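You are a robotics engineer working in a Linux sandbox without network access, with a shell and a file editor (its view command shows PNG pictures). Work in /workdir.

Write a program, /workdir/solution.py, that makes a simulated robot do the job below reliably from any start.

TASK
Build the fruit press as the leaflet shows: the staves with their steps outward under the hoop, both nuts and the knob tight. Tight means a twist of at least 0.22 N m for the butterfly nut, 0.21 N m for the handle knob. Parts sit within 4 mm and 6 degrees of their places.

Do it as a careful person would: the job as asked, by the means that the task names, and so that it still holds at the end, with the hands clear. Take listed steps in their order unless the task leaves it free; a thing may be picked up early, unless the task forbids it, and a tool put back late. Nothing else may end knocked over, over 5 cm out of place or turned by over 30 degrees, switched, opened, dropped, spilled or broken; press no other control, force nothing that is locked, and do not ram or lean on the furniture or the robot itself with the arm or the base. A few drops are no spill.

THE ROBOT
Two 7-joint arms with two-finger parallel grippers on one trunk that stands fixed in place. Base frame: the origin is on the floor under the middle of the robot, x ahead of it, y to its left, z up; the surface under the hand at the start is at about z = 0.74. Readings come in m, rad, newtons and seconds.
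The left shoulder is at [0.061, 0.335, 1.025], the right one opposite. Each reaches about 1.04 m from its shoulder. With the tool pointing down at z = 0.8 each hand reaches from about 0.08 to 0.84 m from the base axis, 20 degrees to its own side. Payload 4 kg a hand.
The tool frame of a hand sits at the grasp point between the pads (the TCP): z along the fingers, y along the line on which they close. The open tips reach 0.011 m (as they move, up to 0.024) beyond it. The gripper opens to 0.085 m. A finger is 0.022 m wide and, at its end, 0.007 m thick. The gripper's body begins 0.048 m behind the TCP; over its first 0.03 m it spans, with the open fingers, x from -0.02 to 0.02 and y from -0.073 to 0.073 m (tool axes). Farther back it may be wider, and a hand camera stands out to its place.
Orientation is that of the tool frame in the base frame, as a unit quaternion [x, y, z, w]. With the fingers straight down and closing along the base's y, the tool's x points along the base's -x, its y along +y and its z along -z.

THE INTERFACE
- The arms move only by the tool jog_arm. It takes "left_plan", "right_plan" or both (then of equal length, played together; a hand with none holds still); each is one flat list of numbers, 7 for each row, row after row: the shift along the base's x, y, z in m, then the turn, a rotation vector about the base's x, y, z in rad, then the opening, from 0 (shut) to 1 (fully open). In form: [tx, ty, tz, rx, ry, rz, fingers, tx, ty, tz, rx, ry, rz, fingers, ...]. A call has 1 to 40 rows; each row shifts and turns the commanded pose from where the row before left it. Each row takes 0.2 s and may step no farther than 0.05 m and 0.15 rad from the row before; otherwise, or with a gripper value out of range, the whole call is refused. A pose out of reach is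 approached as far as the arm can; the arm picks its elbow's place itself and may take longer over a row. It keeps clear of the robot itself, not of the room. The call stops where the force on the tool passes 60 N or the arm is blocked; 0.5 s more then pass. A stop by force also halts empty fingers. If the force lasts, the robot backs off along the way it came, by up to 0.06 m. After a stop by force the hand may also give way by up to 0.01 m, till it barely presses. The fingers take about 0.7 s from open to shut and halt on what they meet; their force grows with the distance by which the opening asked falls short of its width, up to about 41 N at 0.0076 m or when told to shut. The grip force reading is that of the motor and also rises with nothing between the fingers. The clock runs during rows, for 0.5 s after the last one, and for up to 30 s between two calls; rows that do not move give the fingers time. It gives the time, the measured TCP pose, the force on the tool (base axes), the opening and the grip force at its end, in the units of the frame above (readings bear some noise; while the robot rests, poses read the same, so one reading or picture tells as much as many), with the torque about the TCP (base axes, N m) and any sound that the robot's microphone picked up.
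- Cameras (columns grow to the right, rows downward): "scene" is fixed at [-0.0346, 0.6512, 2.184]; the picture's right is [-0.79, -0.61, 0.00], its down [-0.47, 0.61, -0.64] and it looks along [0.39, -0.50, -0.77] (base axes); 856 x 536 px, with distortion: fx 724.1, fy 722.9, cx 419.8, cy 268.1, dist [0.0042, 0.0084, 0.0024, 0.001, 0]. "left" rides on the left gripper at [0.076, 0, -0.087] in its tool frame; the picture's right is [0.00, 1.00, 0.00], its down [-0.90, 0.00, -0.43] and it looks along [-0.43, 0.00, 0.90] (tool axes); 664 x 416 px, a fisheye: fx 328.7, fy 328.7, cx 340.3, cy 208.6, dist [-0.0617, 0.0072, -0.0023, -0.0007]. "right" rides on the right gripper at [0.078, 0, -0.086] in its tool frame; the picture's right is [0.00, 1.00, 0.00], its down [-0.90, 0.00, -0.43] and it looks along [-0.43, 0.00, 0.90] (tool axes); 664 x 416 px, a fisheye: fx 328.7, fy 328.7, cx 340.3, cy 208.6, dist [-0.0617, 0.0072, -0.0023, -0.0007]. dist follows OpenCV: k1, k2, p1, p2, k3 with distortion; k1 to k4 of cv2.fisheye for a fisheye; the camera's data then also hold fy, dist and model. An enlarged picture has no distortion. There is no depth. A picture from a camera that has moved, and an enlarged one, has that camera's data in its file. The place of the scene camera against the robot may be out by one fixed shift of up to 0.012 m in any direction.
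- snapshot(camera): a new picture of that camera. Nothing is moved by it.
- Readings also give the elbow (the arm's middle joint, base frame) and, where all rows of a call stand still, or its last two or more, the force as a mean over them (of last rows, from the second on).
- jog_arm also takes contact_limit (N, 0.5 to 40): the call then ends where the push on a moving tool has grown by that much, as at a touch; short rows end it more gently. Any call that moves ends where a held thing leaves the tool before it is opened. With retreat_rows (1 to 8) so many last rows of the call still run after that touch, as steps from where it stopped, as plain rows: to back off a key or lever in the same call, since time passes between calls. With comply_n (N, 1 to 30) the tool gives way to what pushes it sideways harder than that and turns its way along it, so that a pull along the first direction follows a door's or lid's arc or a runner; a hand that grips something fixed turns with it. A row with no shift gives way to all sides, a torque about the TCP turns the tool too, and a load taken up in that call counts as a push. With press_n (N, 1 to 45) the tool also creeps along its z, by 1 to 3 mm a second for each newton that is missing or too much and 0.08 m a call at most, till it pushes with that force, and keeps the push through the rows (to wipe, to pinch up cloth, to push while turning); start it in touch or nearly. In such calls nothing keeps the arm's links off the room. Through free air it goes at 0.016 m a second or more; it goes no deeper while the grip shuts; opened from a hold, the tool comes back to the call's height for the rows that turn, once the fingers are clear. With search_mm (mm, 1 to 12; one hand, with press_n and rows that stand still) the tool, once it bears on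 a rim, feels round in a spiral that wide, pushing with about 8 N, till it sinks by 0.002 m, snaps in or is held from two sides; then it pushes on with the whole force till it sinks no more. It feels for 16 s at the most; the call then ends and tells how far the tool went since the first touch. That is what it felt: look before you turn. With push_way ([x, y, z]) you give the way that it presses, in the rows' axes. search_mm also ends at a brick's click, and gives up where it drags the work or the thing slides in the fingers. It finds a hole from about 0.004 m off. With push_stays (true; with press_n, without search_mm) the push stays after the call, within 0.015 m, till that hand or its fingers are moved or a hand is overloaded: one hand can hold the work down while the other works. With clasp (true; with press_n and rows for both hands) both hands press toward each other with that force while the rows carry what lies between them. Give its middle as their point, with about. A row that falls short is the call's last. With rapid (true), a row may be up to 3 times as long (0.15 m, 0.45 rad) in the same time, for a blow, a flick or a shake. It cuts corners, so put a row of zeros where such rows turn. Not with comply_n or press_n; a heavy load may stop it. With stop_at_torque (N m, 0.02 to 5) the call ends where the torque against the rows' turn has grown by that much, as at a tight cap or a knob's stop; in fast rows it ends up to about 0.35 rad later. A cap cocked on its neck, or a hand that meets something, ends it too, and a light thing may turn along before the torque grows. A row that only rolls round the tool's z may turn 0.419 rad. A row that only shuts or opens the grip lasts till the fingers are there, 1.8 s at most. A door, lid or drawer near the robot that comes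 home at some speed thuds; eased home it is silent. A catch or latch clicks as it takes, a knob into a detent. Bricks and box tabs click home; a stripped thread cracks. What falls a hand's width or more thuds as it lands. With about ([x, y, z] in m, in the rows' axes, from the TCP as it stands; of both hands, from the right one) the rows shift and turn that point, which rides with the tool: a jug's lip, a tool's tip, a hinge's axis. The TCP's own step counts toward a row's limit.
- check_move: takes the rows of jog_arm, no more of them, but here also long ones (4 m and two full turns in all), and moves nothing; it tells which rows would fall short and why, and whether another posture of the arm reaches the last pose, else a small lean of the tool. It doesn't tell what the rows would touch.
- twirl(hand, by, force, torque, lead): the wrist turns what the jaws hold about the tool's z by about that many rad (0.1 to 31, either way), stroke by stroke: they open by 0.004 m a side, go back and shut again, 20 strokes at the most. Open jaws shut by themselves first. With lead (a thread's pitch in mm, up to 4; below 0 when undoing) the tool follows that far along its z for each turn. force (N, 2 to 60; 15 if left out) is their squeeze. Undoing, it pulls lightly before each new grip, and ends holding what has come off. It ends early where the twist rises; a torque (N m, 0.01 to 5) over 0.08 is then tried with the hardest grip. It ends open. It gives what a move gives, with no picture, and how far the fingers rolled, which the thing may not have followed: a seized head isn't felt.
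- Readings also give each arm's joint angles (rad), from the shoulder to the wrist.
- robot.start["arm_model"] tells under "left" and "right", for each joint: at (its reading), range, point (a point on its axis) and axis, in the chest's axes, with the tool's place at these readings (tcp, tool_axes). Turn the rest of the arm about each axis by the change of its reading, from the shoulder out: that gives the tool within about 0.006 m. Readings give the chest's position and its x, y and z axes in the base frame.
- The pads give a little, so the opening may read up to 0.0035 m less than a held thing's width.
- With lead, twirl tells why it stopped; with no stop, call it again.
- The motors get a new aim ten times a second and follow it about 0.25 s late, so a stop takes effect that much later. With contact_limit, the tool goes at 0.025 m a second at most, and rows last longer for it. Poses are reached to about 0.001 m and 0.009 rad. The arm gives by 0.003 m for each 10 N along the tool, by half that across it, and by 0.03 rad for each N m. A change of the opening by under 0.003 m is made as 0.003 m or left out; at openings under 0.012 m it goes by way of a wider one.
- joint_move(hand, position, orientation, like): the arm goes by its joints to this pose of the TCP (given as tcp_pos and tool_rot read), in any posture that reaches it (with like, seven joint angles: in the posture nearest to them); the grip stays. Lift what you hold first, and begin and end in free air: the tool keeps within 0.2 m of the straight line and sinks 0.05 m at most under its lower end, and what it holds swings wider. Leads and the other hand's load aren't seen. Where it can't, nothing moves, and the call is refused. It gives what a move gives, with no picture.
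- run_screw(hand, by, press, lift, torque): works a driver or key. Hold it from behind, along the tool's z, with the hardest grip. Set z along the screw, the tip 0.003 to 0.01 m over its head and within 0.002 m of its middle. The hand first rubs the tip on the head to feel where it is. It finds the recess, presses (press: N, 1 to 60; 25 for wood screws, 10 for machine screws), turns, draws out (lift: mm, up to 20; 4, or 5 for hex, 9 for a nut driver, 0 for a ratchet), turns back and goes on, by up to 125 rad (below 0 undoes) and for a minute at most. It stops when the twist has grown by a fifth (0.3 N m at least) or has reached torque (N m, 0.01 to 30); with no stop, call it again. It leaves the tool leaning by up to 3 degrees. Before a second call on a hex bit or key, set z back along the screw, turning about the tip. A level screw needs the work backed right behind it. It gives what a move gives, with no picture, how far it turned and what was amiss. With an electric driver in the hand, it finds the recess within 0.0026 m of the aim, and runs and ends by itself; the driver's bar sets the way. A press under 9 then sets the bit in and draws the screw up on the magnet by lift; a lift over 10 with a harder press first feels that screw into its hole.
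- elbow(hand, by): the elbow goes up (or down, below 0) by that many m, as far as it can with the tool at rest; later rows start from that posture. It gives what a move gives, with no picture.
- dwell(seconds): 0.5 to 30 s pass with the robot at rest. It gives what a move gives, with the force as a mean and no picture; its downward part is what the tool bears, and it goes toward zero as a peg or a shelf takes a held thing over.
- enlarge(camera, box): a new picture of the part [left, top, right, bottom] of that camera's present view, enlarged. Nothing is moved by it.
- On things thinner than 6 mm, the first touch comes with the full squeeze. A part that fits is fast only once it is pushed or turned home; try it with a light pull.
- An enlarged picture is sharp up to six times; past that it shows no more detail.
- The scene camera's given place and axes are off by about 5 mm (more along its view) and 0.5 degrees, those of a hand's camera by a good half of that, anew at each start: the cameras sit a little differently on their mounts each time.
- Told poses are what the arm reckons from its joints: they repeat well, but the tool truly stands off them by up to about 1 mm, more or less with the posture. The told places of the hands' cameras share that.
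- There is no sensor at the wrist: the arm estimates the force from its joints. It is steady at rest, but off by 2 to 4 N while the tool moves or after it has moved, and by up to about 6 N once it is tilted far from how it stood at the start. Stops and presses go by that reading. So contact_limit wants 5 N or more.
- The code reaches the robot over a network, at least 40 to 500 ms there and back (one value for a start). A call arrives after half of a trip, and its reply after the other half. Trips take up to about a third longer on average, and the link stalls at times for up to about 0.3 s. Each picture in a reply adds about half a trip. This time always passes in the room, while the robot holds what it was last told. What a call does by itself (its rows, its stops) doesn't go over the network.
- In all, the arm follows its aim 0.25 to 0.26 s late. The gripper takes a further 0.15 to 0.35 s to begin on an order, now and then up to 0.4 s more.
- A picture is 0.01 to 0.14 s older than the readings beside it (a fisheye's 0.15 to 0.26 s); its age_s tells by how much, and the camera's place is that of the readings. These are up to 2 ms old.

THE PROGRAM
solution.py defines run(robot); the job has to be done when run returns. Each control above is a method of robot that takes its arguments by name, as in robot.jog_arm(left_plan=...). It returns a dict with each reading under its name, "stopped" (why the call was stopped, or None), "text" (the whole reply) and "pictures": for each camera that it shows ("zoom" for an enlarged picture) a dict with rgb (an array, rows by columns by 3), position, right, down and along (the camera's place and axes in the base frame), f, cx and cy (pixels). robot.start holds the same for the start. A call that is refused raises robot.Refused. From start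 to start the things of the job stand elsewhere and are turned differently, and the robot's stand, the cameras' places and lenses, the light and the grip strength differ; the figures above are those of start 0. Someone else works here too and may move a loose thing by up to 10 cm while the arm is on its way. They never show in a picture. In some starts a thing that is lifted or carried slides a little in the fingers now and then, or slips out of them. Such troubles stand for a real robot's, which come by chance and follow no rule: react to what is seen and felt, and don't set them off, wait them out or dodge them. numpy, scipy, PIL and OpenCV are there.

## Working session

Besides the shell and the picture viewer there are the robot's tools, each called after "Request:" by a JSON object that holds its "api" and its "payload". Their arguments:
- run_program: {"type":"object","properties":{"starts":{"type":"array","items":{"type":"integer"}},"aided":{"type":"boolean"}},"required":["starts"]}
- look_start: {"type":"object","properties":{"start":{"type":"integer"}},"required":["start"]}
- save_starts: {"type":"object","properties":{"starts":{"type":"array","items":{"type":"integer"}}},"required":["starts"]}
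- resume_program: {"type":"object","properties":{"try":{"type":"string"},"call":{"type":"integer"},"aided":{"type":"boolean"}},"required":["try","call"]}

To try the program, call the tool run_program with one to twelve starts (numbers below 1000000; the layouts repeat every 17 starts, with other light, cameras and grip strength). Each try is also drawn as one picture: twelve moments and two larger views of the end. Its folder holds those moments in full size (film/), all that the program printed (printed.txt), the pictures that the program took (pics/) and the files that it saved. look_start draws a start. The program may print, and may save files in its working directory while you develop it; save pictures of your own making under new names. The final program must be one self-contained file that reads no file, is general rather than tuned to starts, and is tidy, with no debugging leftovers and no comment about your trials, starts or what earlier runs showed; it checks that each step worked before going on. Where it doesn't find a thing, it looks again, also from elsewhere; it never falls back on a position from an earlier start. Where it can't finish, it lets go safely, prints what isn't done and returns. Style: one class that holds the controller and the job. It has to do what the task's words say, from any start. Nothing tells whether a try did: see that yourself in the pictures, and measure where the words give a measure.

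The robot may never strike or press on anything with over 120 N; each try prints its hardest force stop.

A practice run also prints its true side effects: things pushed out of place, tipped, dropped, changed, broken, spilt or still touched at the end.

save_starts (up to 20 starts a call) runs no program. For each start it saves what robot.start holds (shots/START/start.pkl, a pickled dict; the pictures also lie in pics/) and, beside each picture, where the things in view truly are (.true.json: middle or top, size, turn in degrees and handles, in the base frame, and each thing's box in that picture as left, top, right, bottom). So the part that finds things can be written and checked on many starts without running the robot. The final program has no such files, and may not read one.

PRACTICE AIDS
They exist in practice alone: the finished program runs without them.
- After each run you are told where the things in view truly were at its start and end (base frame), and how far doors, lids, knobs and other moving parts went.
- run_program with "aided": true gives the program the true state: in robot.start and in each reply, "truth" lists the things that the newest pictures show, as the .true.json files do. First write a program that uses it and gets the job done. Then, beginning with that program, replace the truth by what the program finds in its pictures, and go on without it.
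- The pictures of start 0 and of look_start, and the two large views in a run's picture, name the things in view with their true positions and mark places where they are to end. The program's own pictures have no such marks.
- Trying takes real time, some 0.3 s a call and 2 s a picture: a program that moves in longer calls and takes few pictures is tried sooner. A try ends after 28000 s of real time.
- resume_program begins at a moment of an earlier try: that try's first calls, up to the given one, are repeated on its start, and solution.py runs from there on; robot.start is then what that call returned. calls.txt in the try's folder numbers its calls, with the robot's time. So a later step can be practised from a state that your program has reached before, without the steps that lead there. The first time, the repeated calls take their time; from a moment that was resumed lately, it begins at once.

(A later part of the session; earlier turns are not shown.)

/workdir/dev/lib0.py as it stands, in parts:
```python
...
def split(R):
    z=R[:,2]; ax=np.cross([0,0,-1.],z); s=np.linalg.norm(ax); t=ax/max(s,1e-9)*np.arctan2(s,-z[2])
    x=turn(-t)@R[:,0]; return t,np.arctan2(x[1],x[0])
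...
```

View /tmp/a.png

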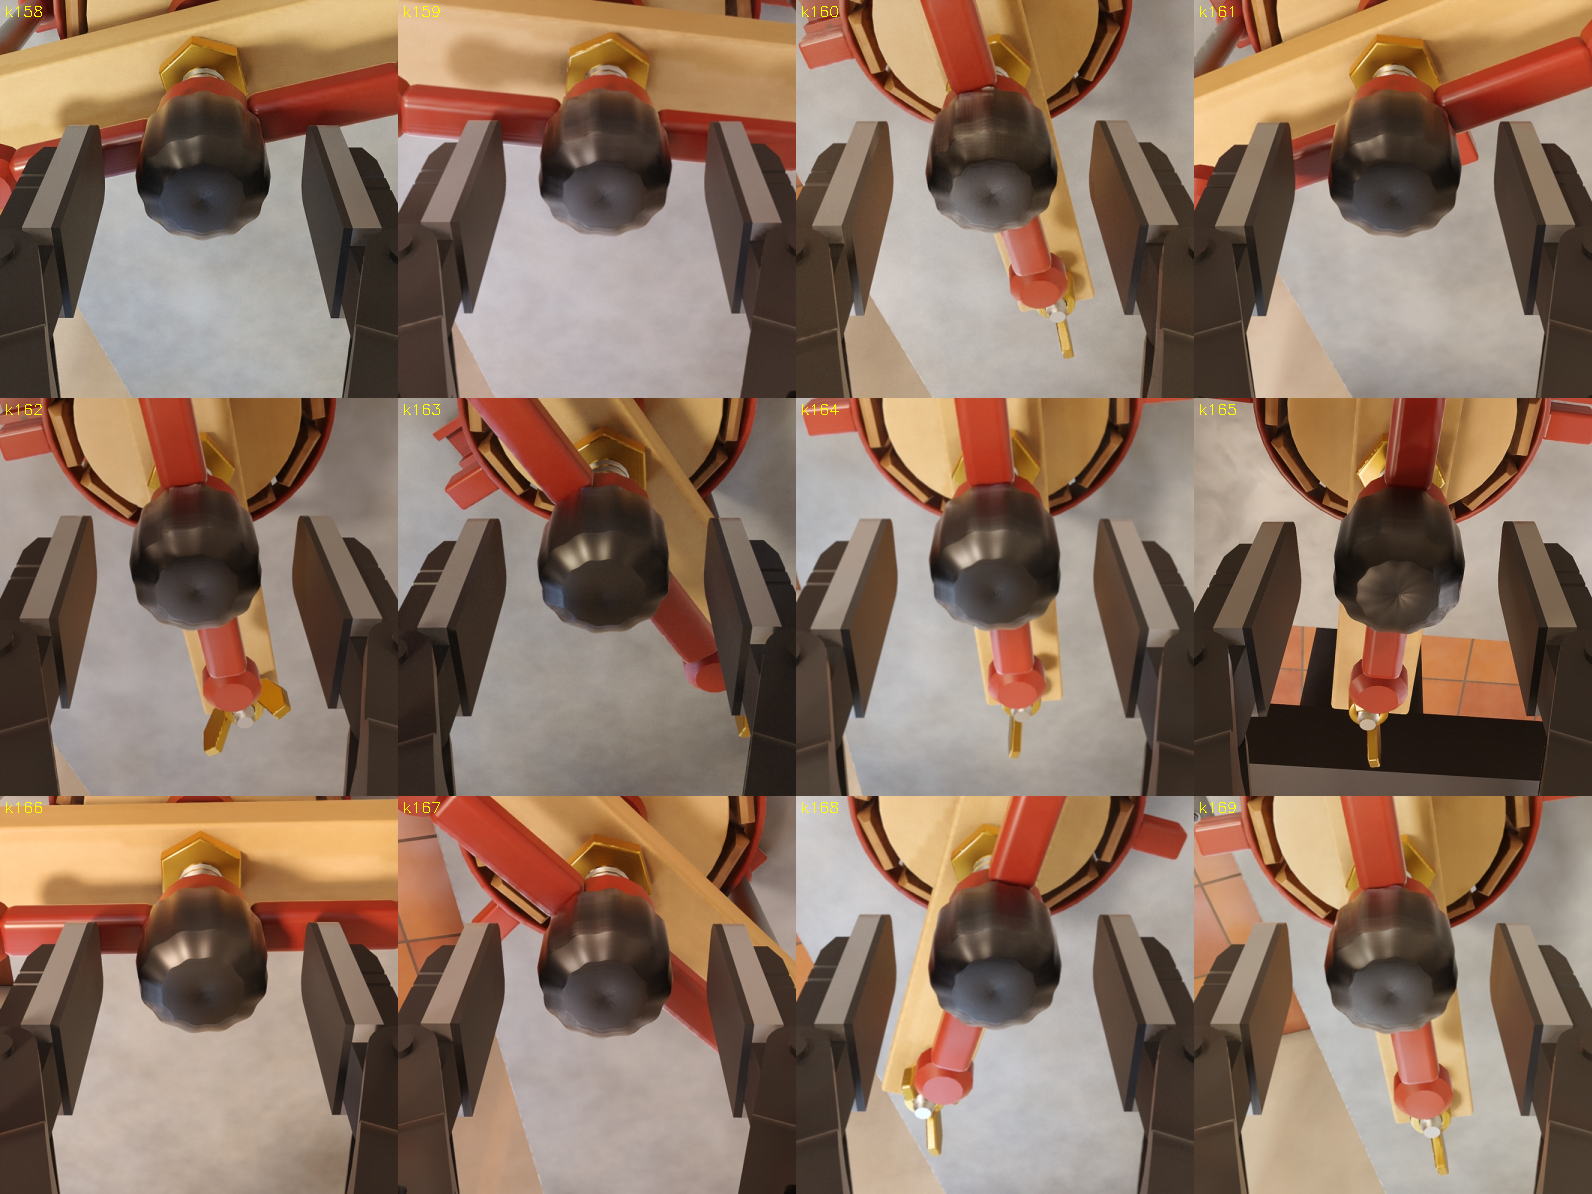

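View /tmp/nuts.png

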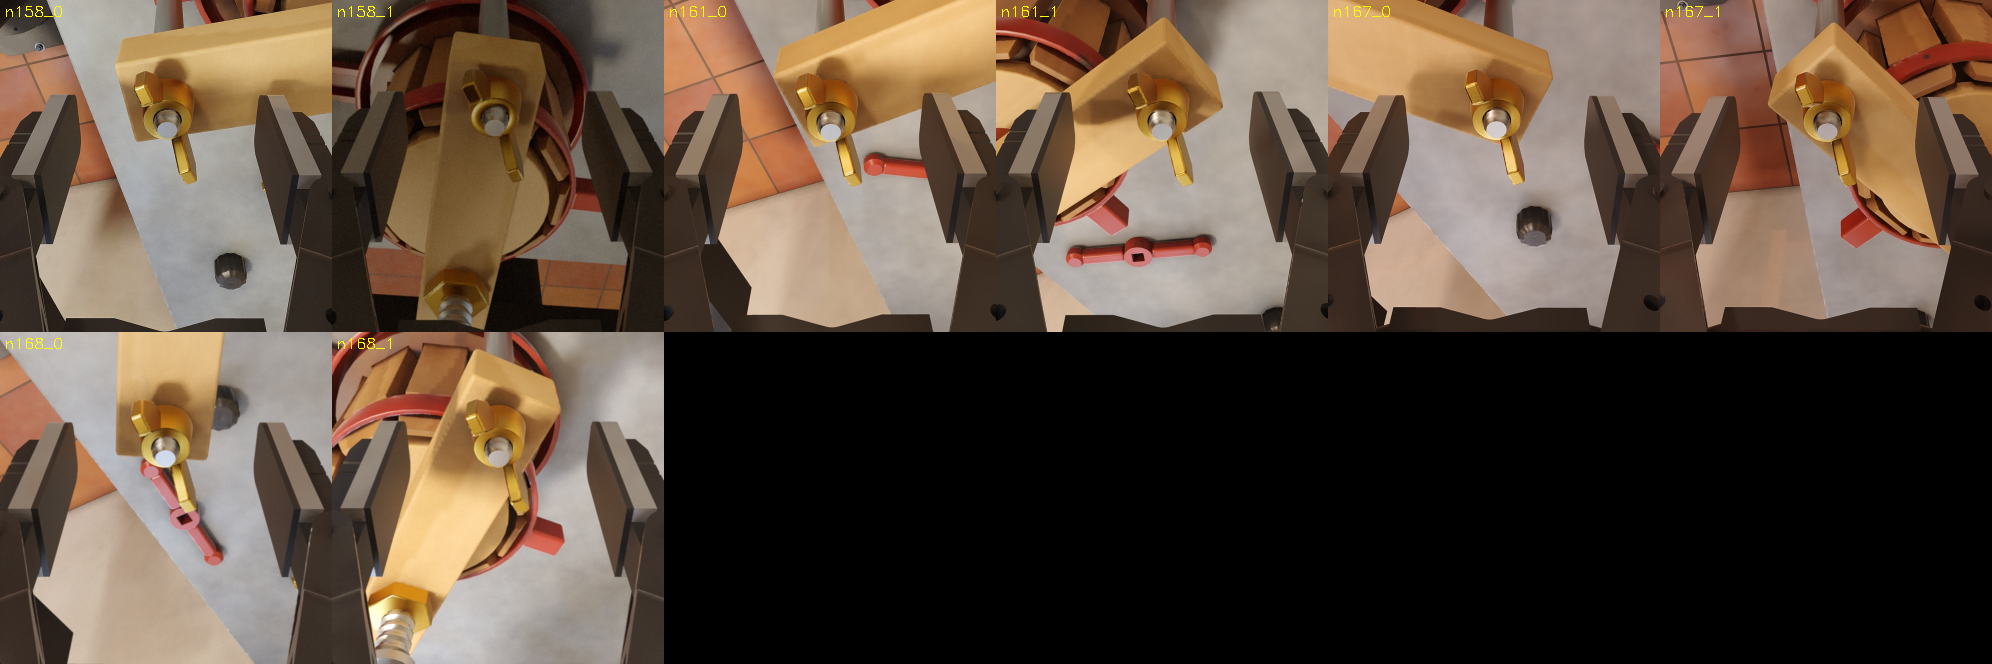

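View /workdir/runs/053_start161/film.png

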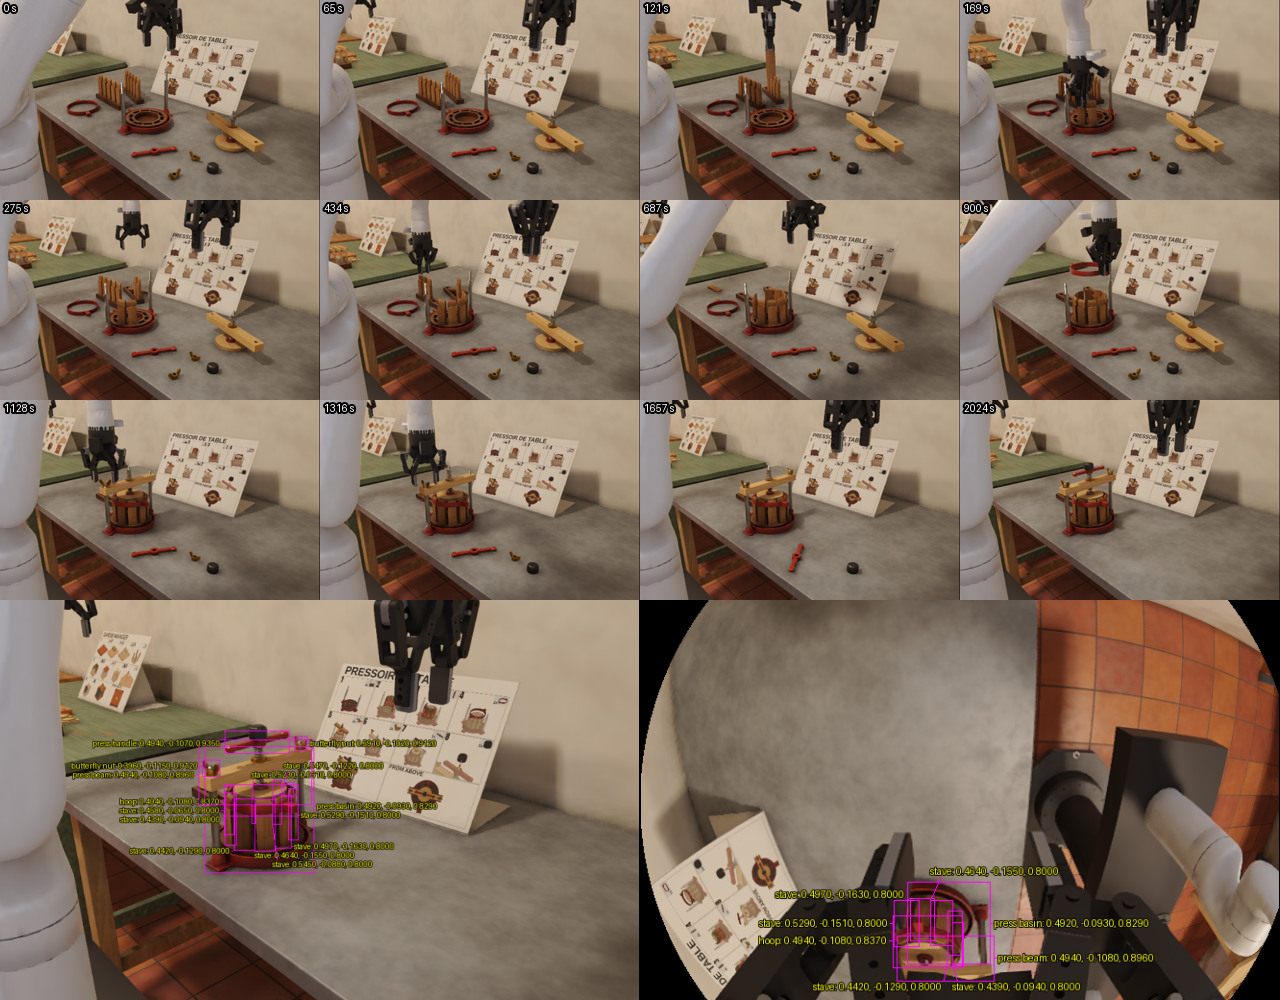

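```bash
cd /workdir; grep twirl runs/053_start166/calls.txt | tail -4; ls runs/053_start166 runs/053_start158/film; cat runs/053_start166/printed.txt; python3 - <<'EOF'
import glob,cv2,numpy as np
d='/workdir/runs/053_start158'
calls=[l.split() for l in open(d+'/calls.txt') if l[0].isdigit()]
tw=next(int(c[0]) for c in calls if c[-1]=='twirl')
enl=[int(c[0]) for c in calls if c[-1]=='enlarge']
z=sorted(glob.glob(d+'/pics/*_zoom.png')); k=max(i for i,c in enumerate(enl) if c<tw)
ims=[cv2.resize(cv2.imread(z[i]),(400,400)) for i in range(k-19,k-9)]
cv2.imwrite('/tmp/a.png',np.vstack([np.hstack(ims[:5]),np.hstack(ims[5:])]))
EOF
```

```text
550 1700.3 s twirl
555 1731.1 s twirl
560 1753.3 s twirl
565 1770.5 s twirl
runs/053_start158/film:
00_0s.png
01_48s.png
02_98s.png
03_159s.png
04_229s.png
05_324s.png
06_451s.png
07_628s.png
08_871s.png
09_1105s.png
10_1314s.png
11_1494s.png

runs/053_start166:
calls.txt
film
film.png
pics
printed.txt
solution.py
Setback: the nut 1 is not where it was.
The press is built.
```

View /tmp/a.png

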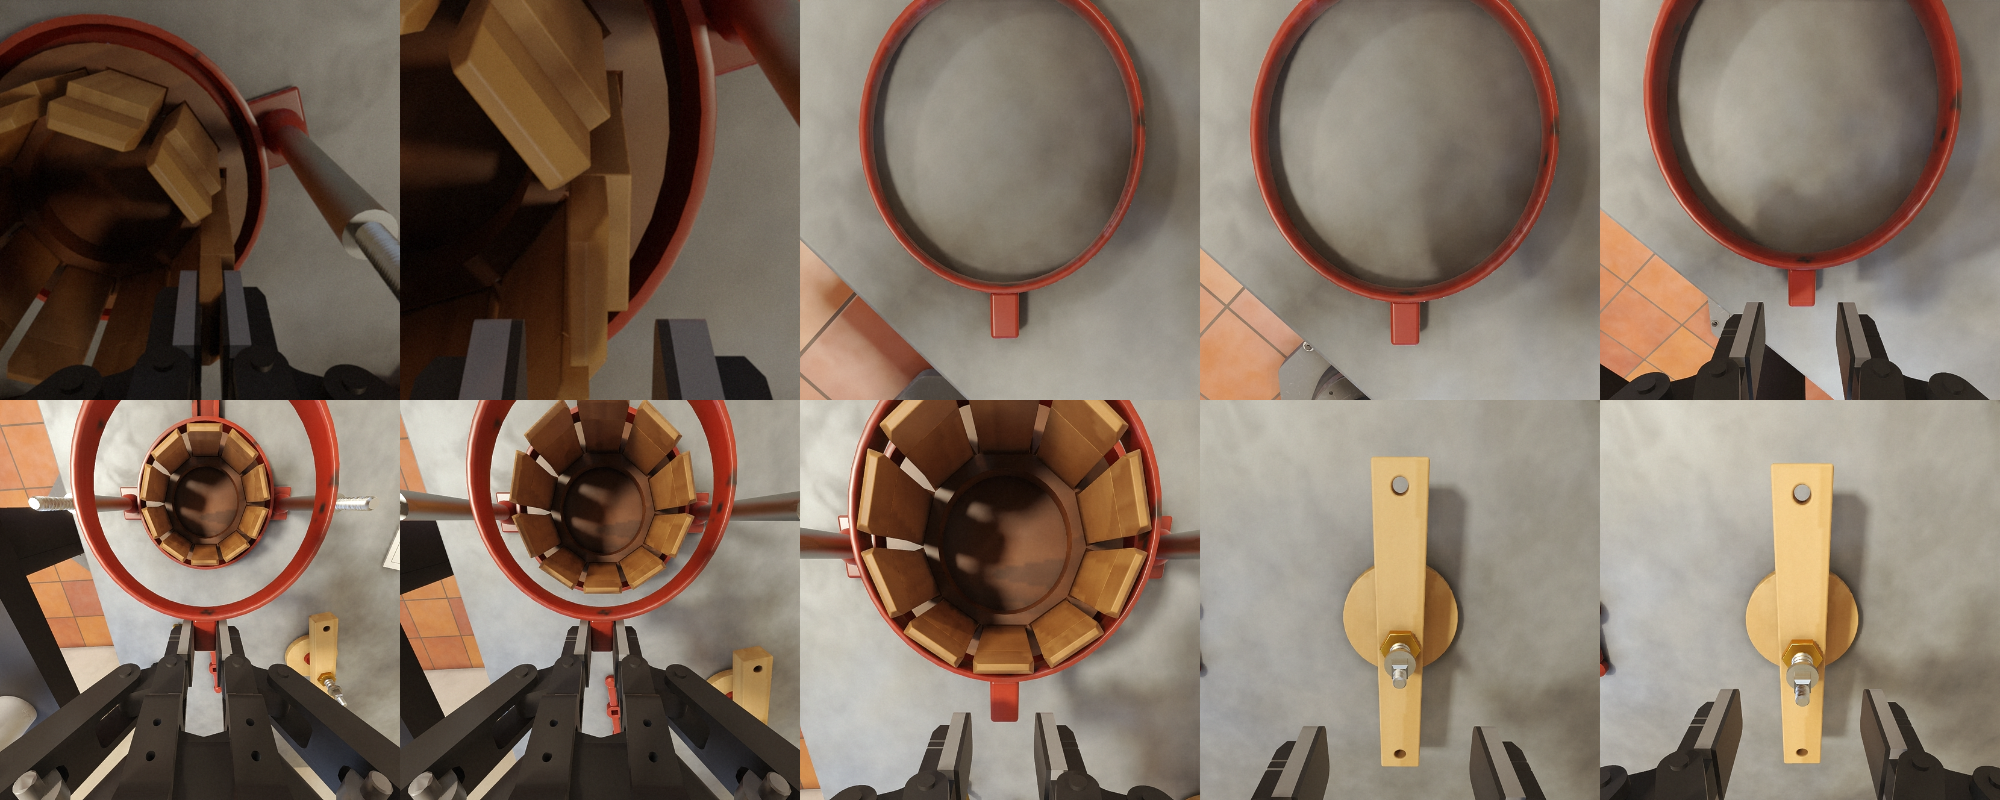

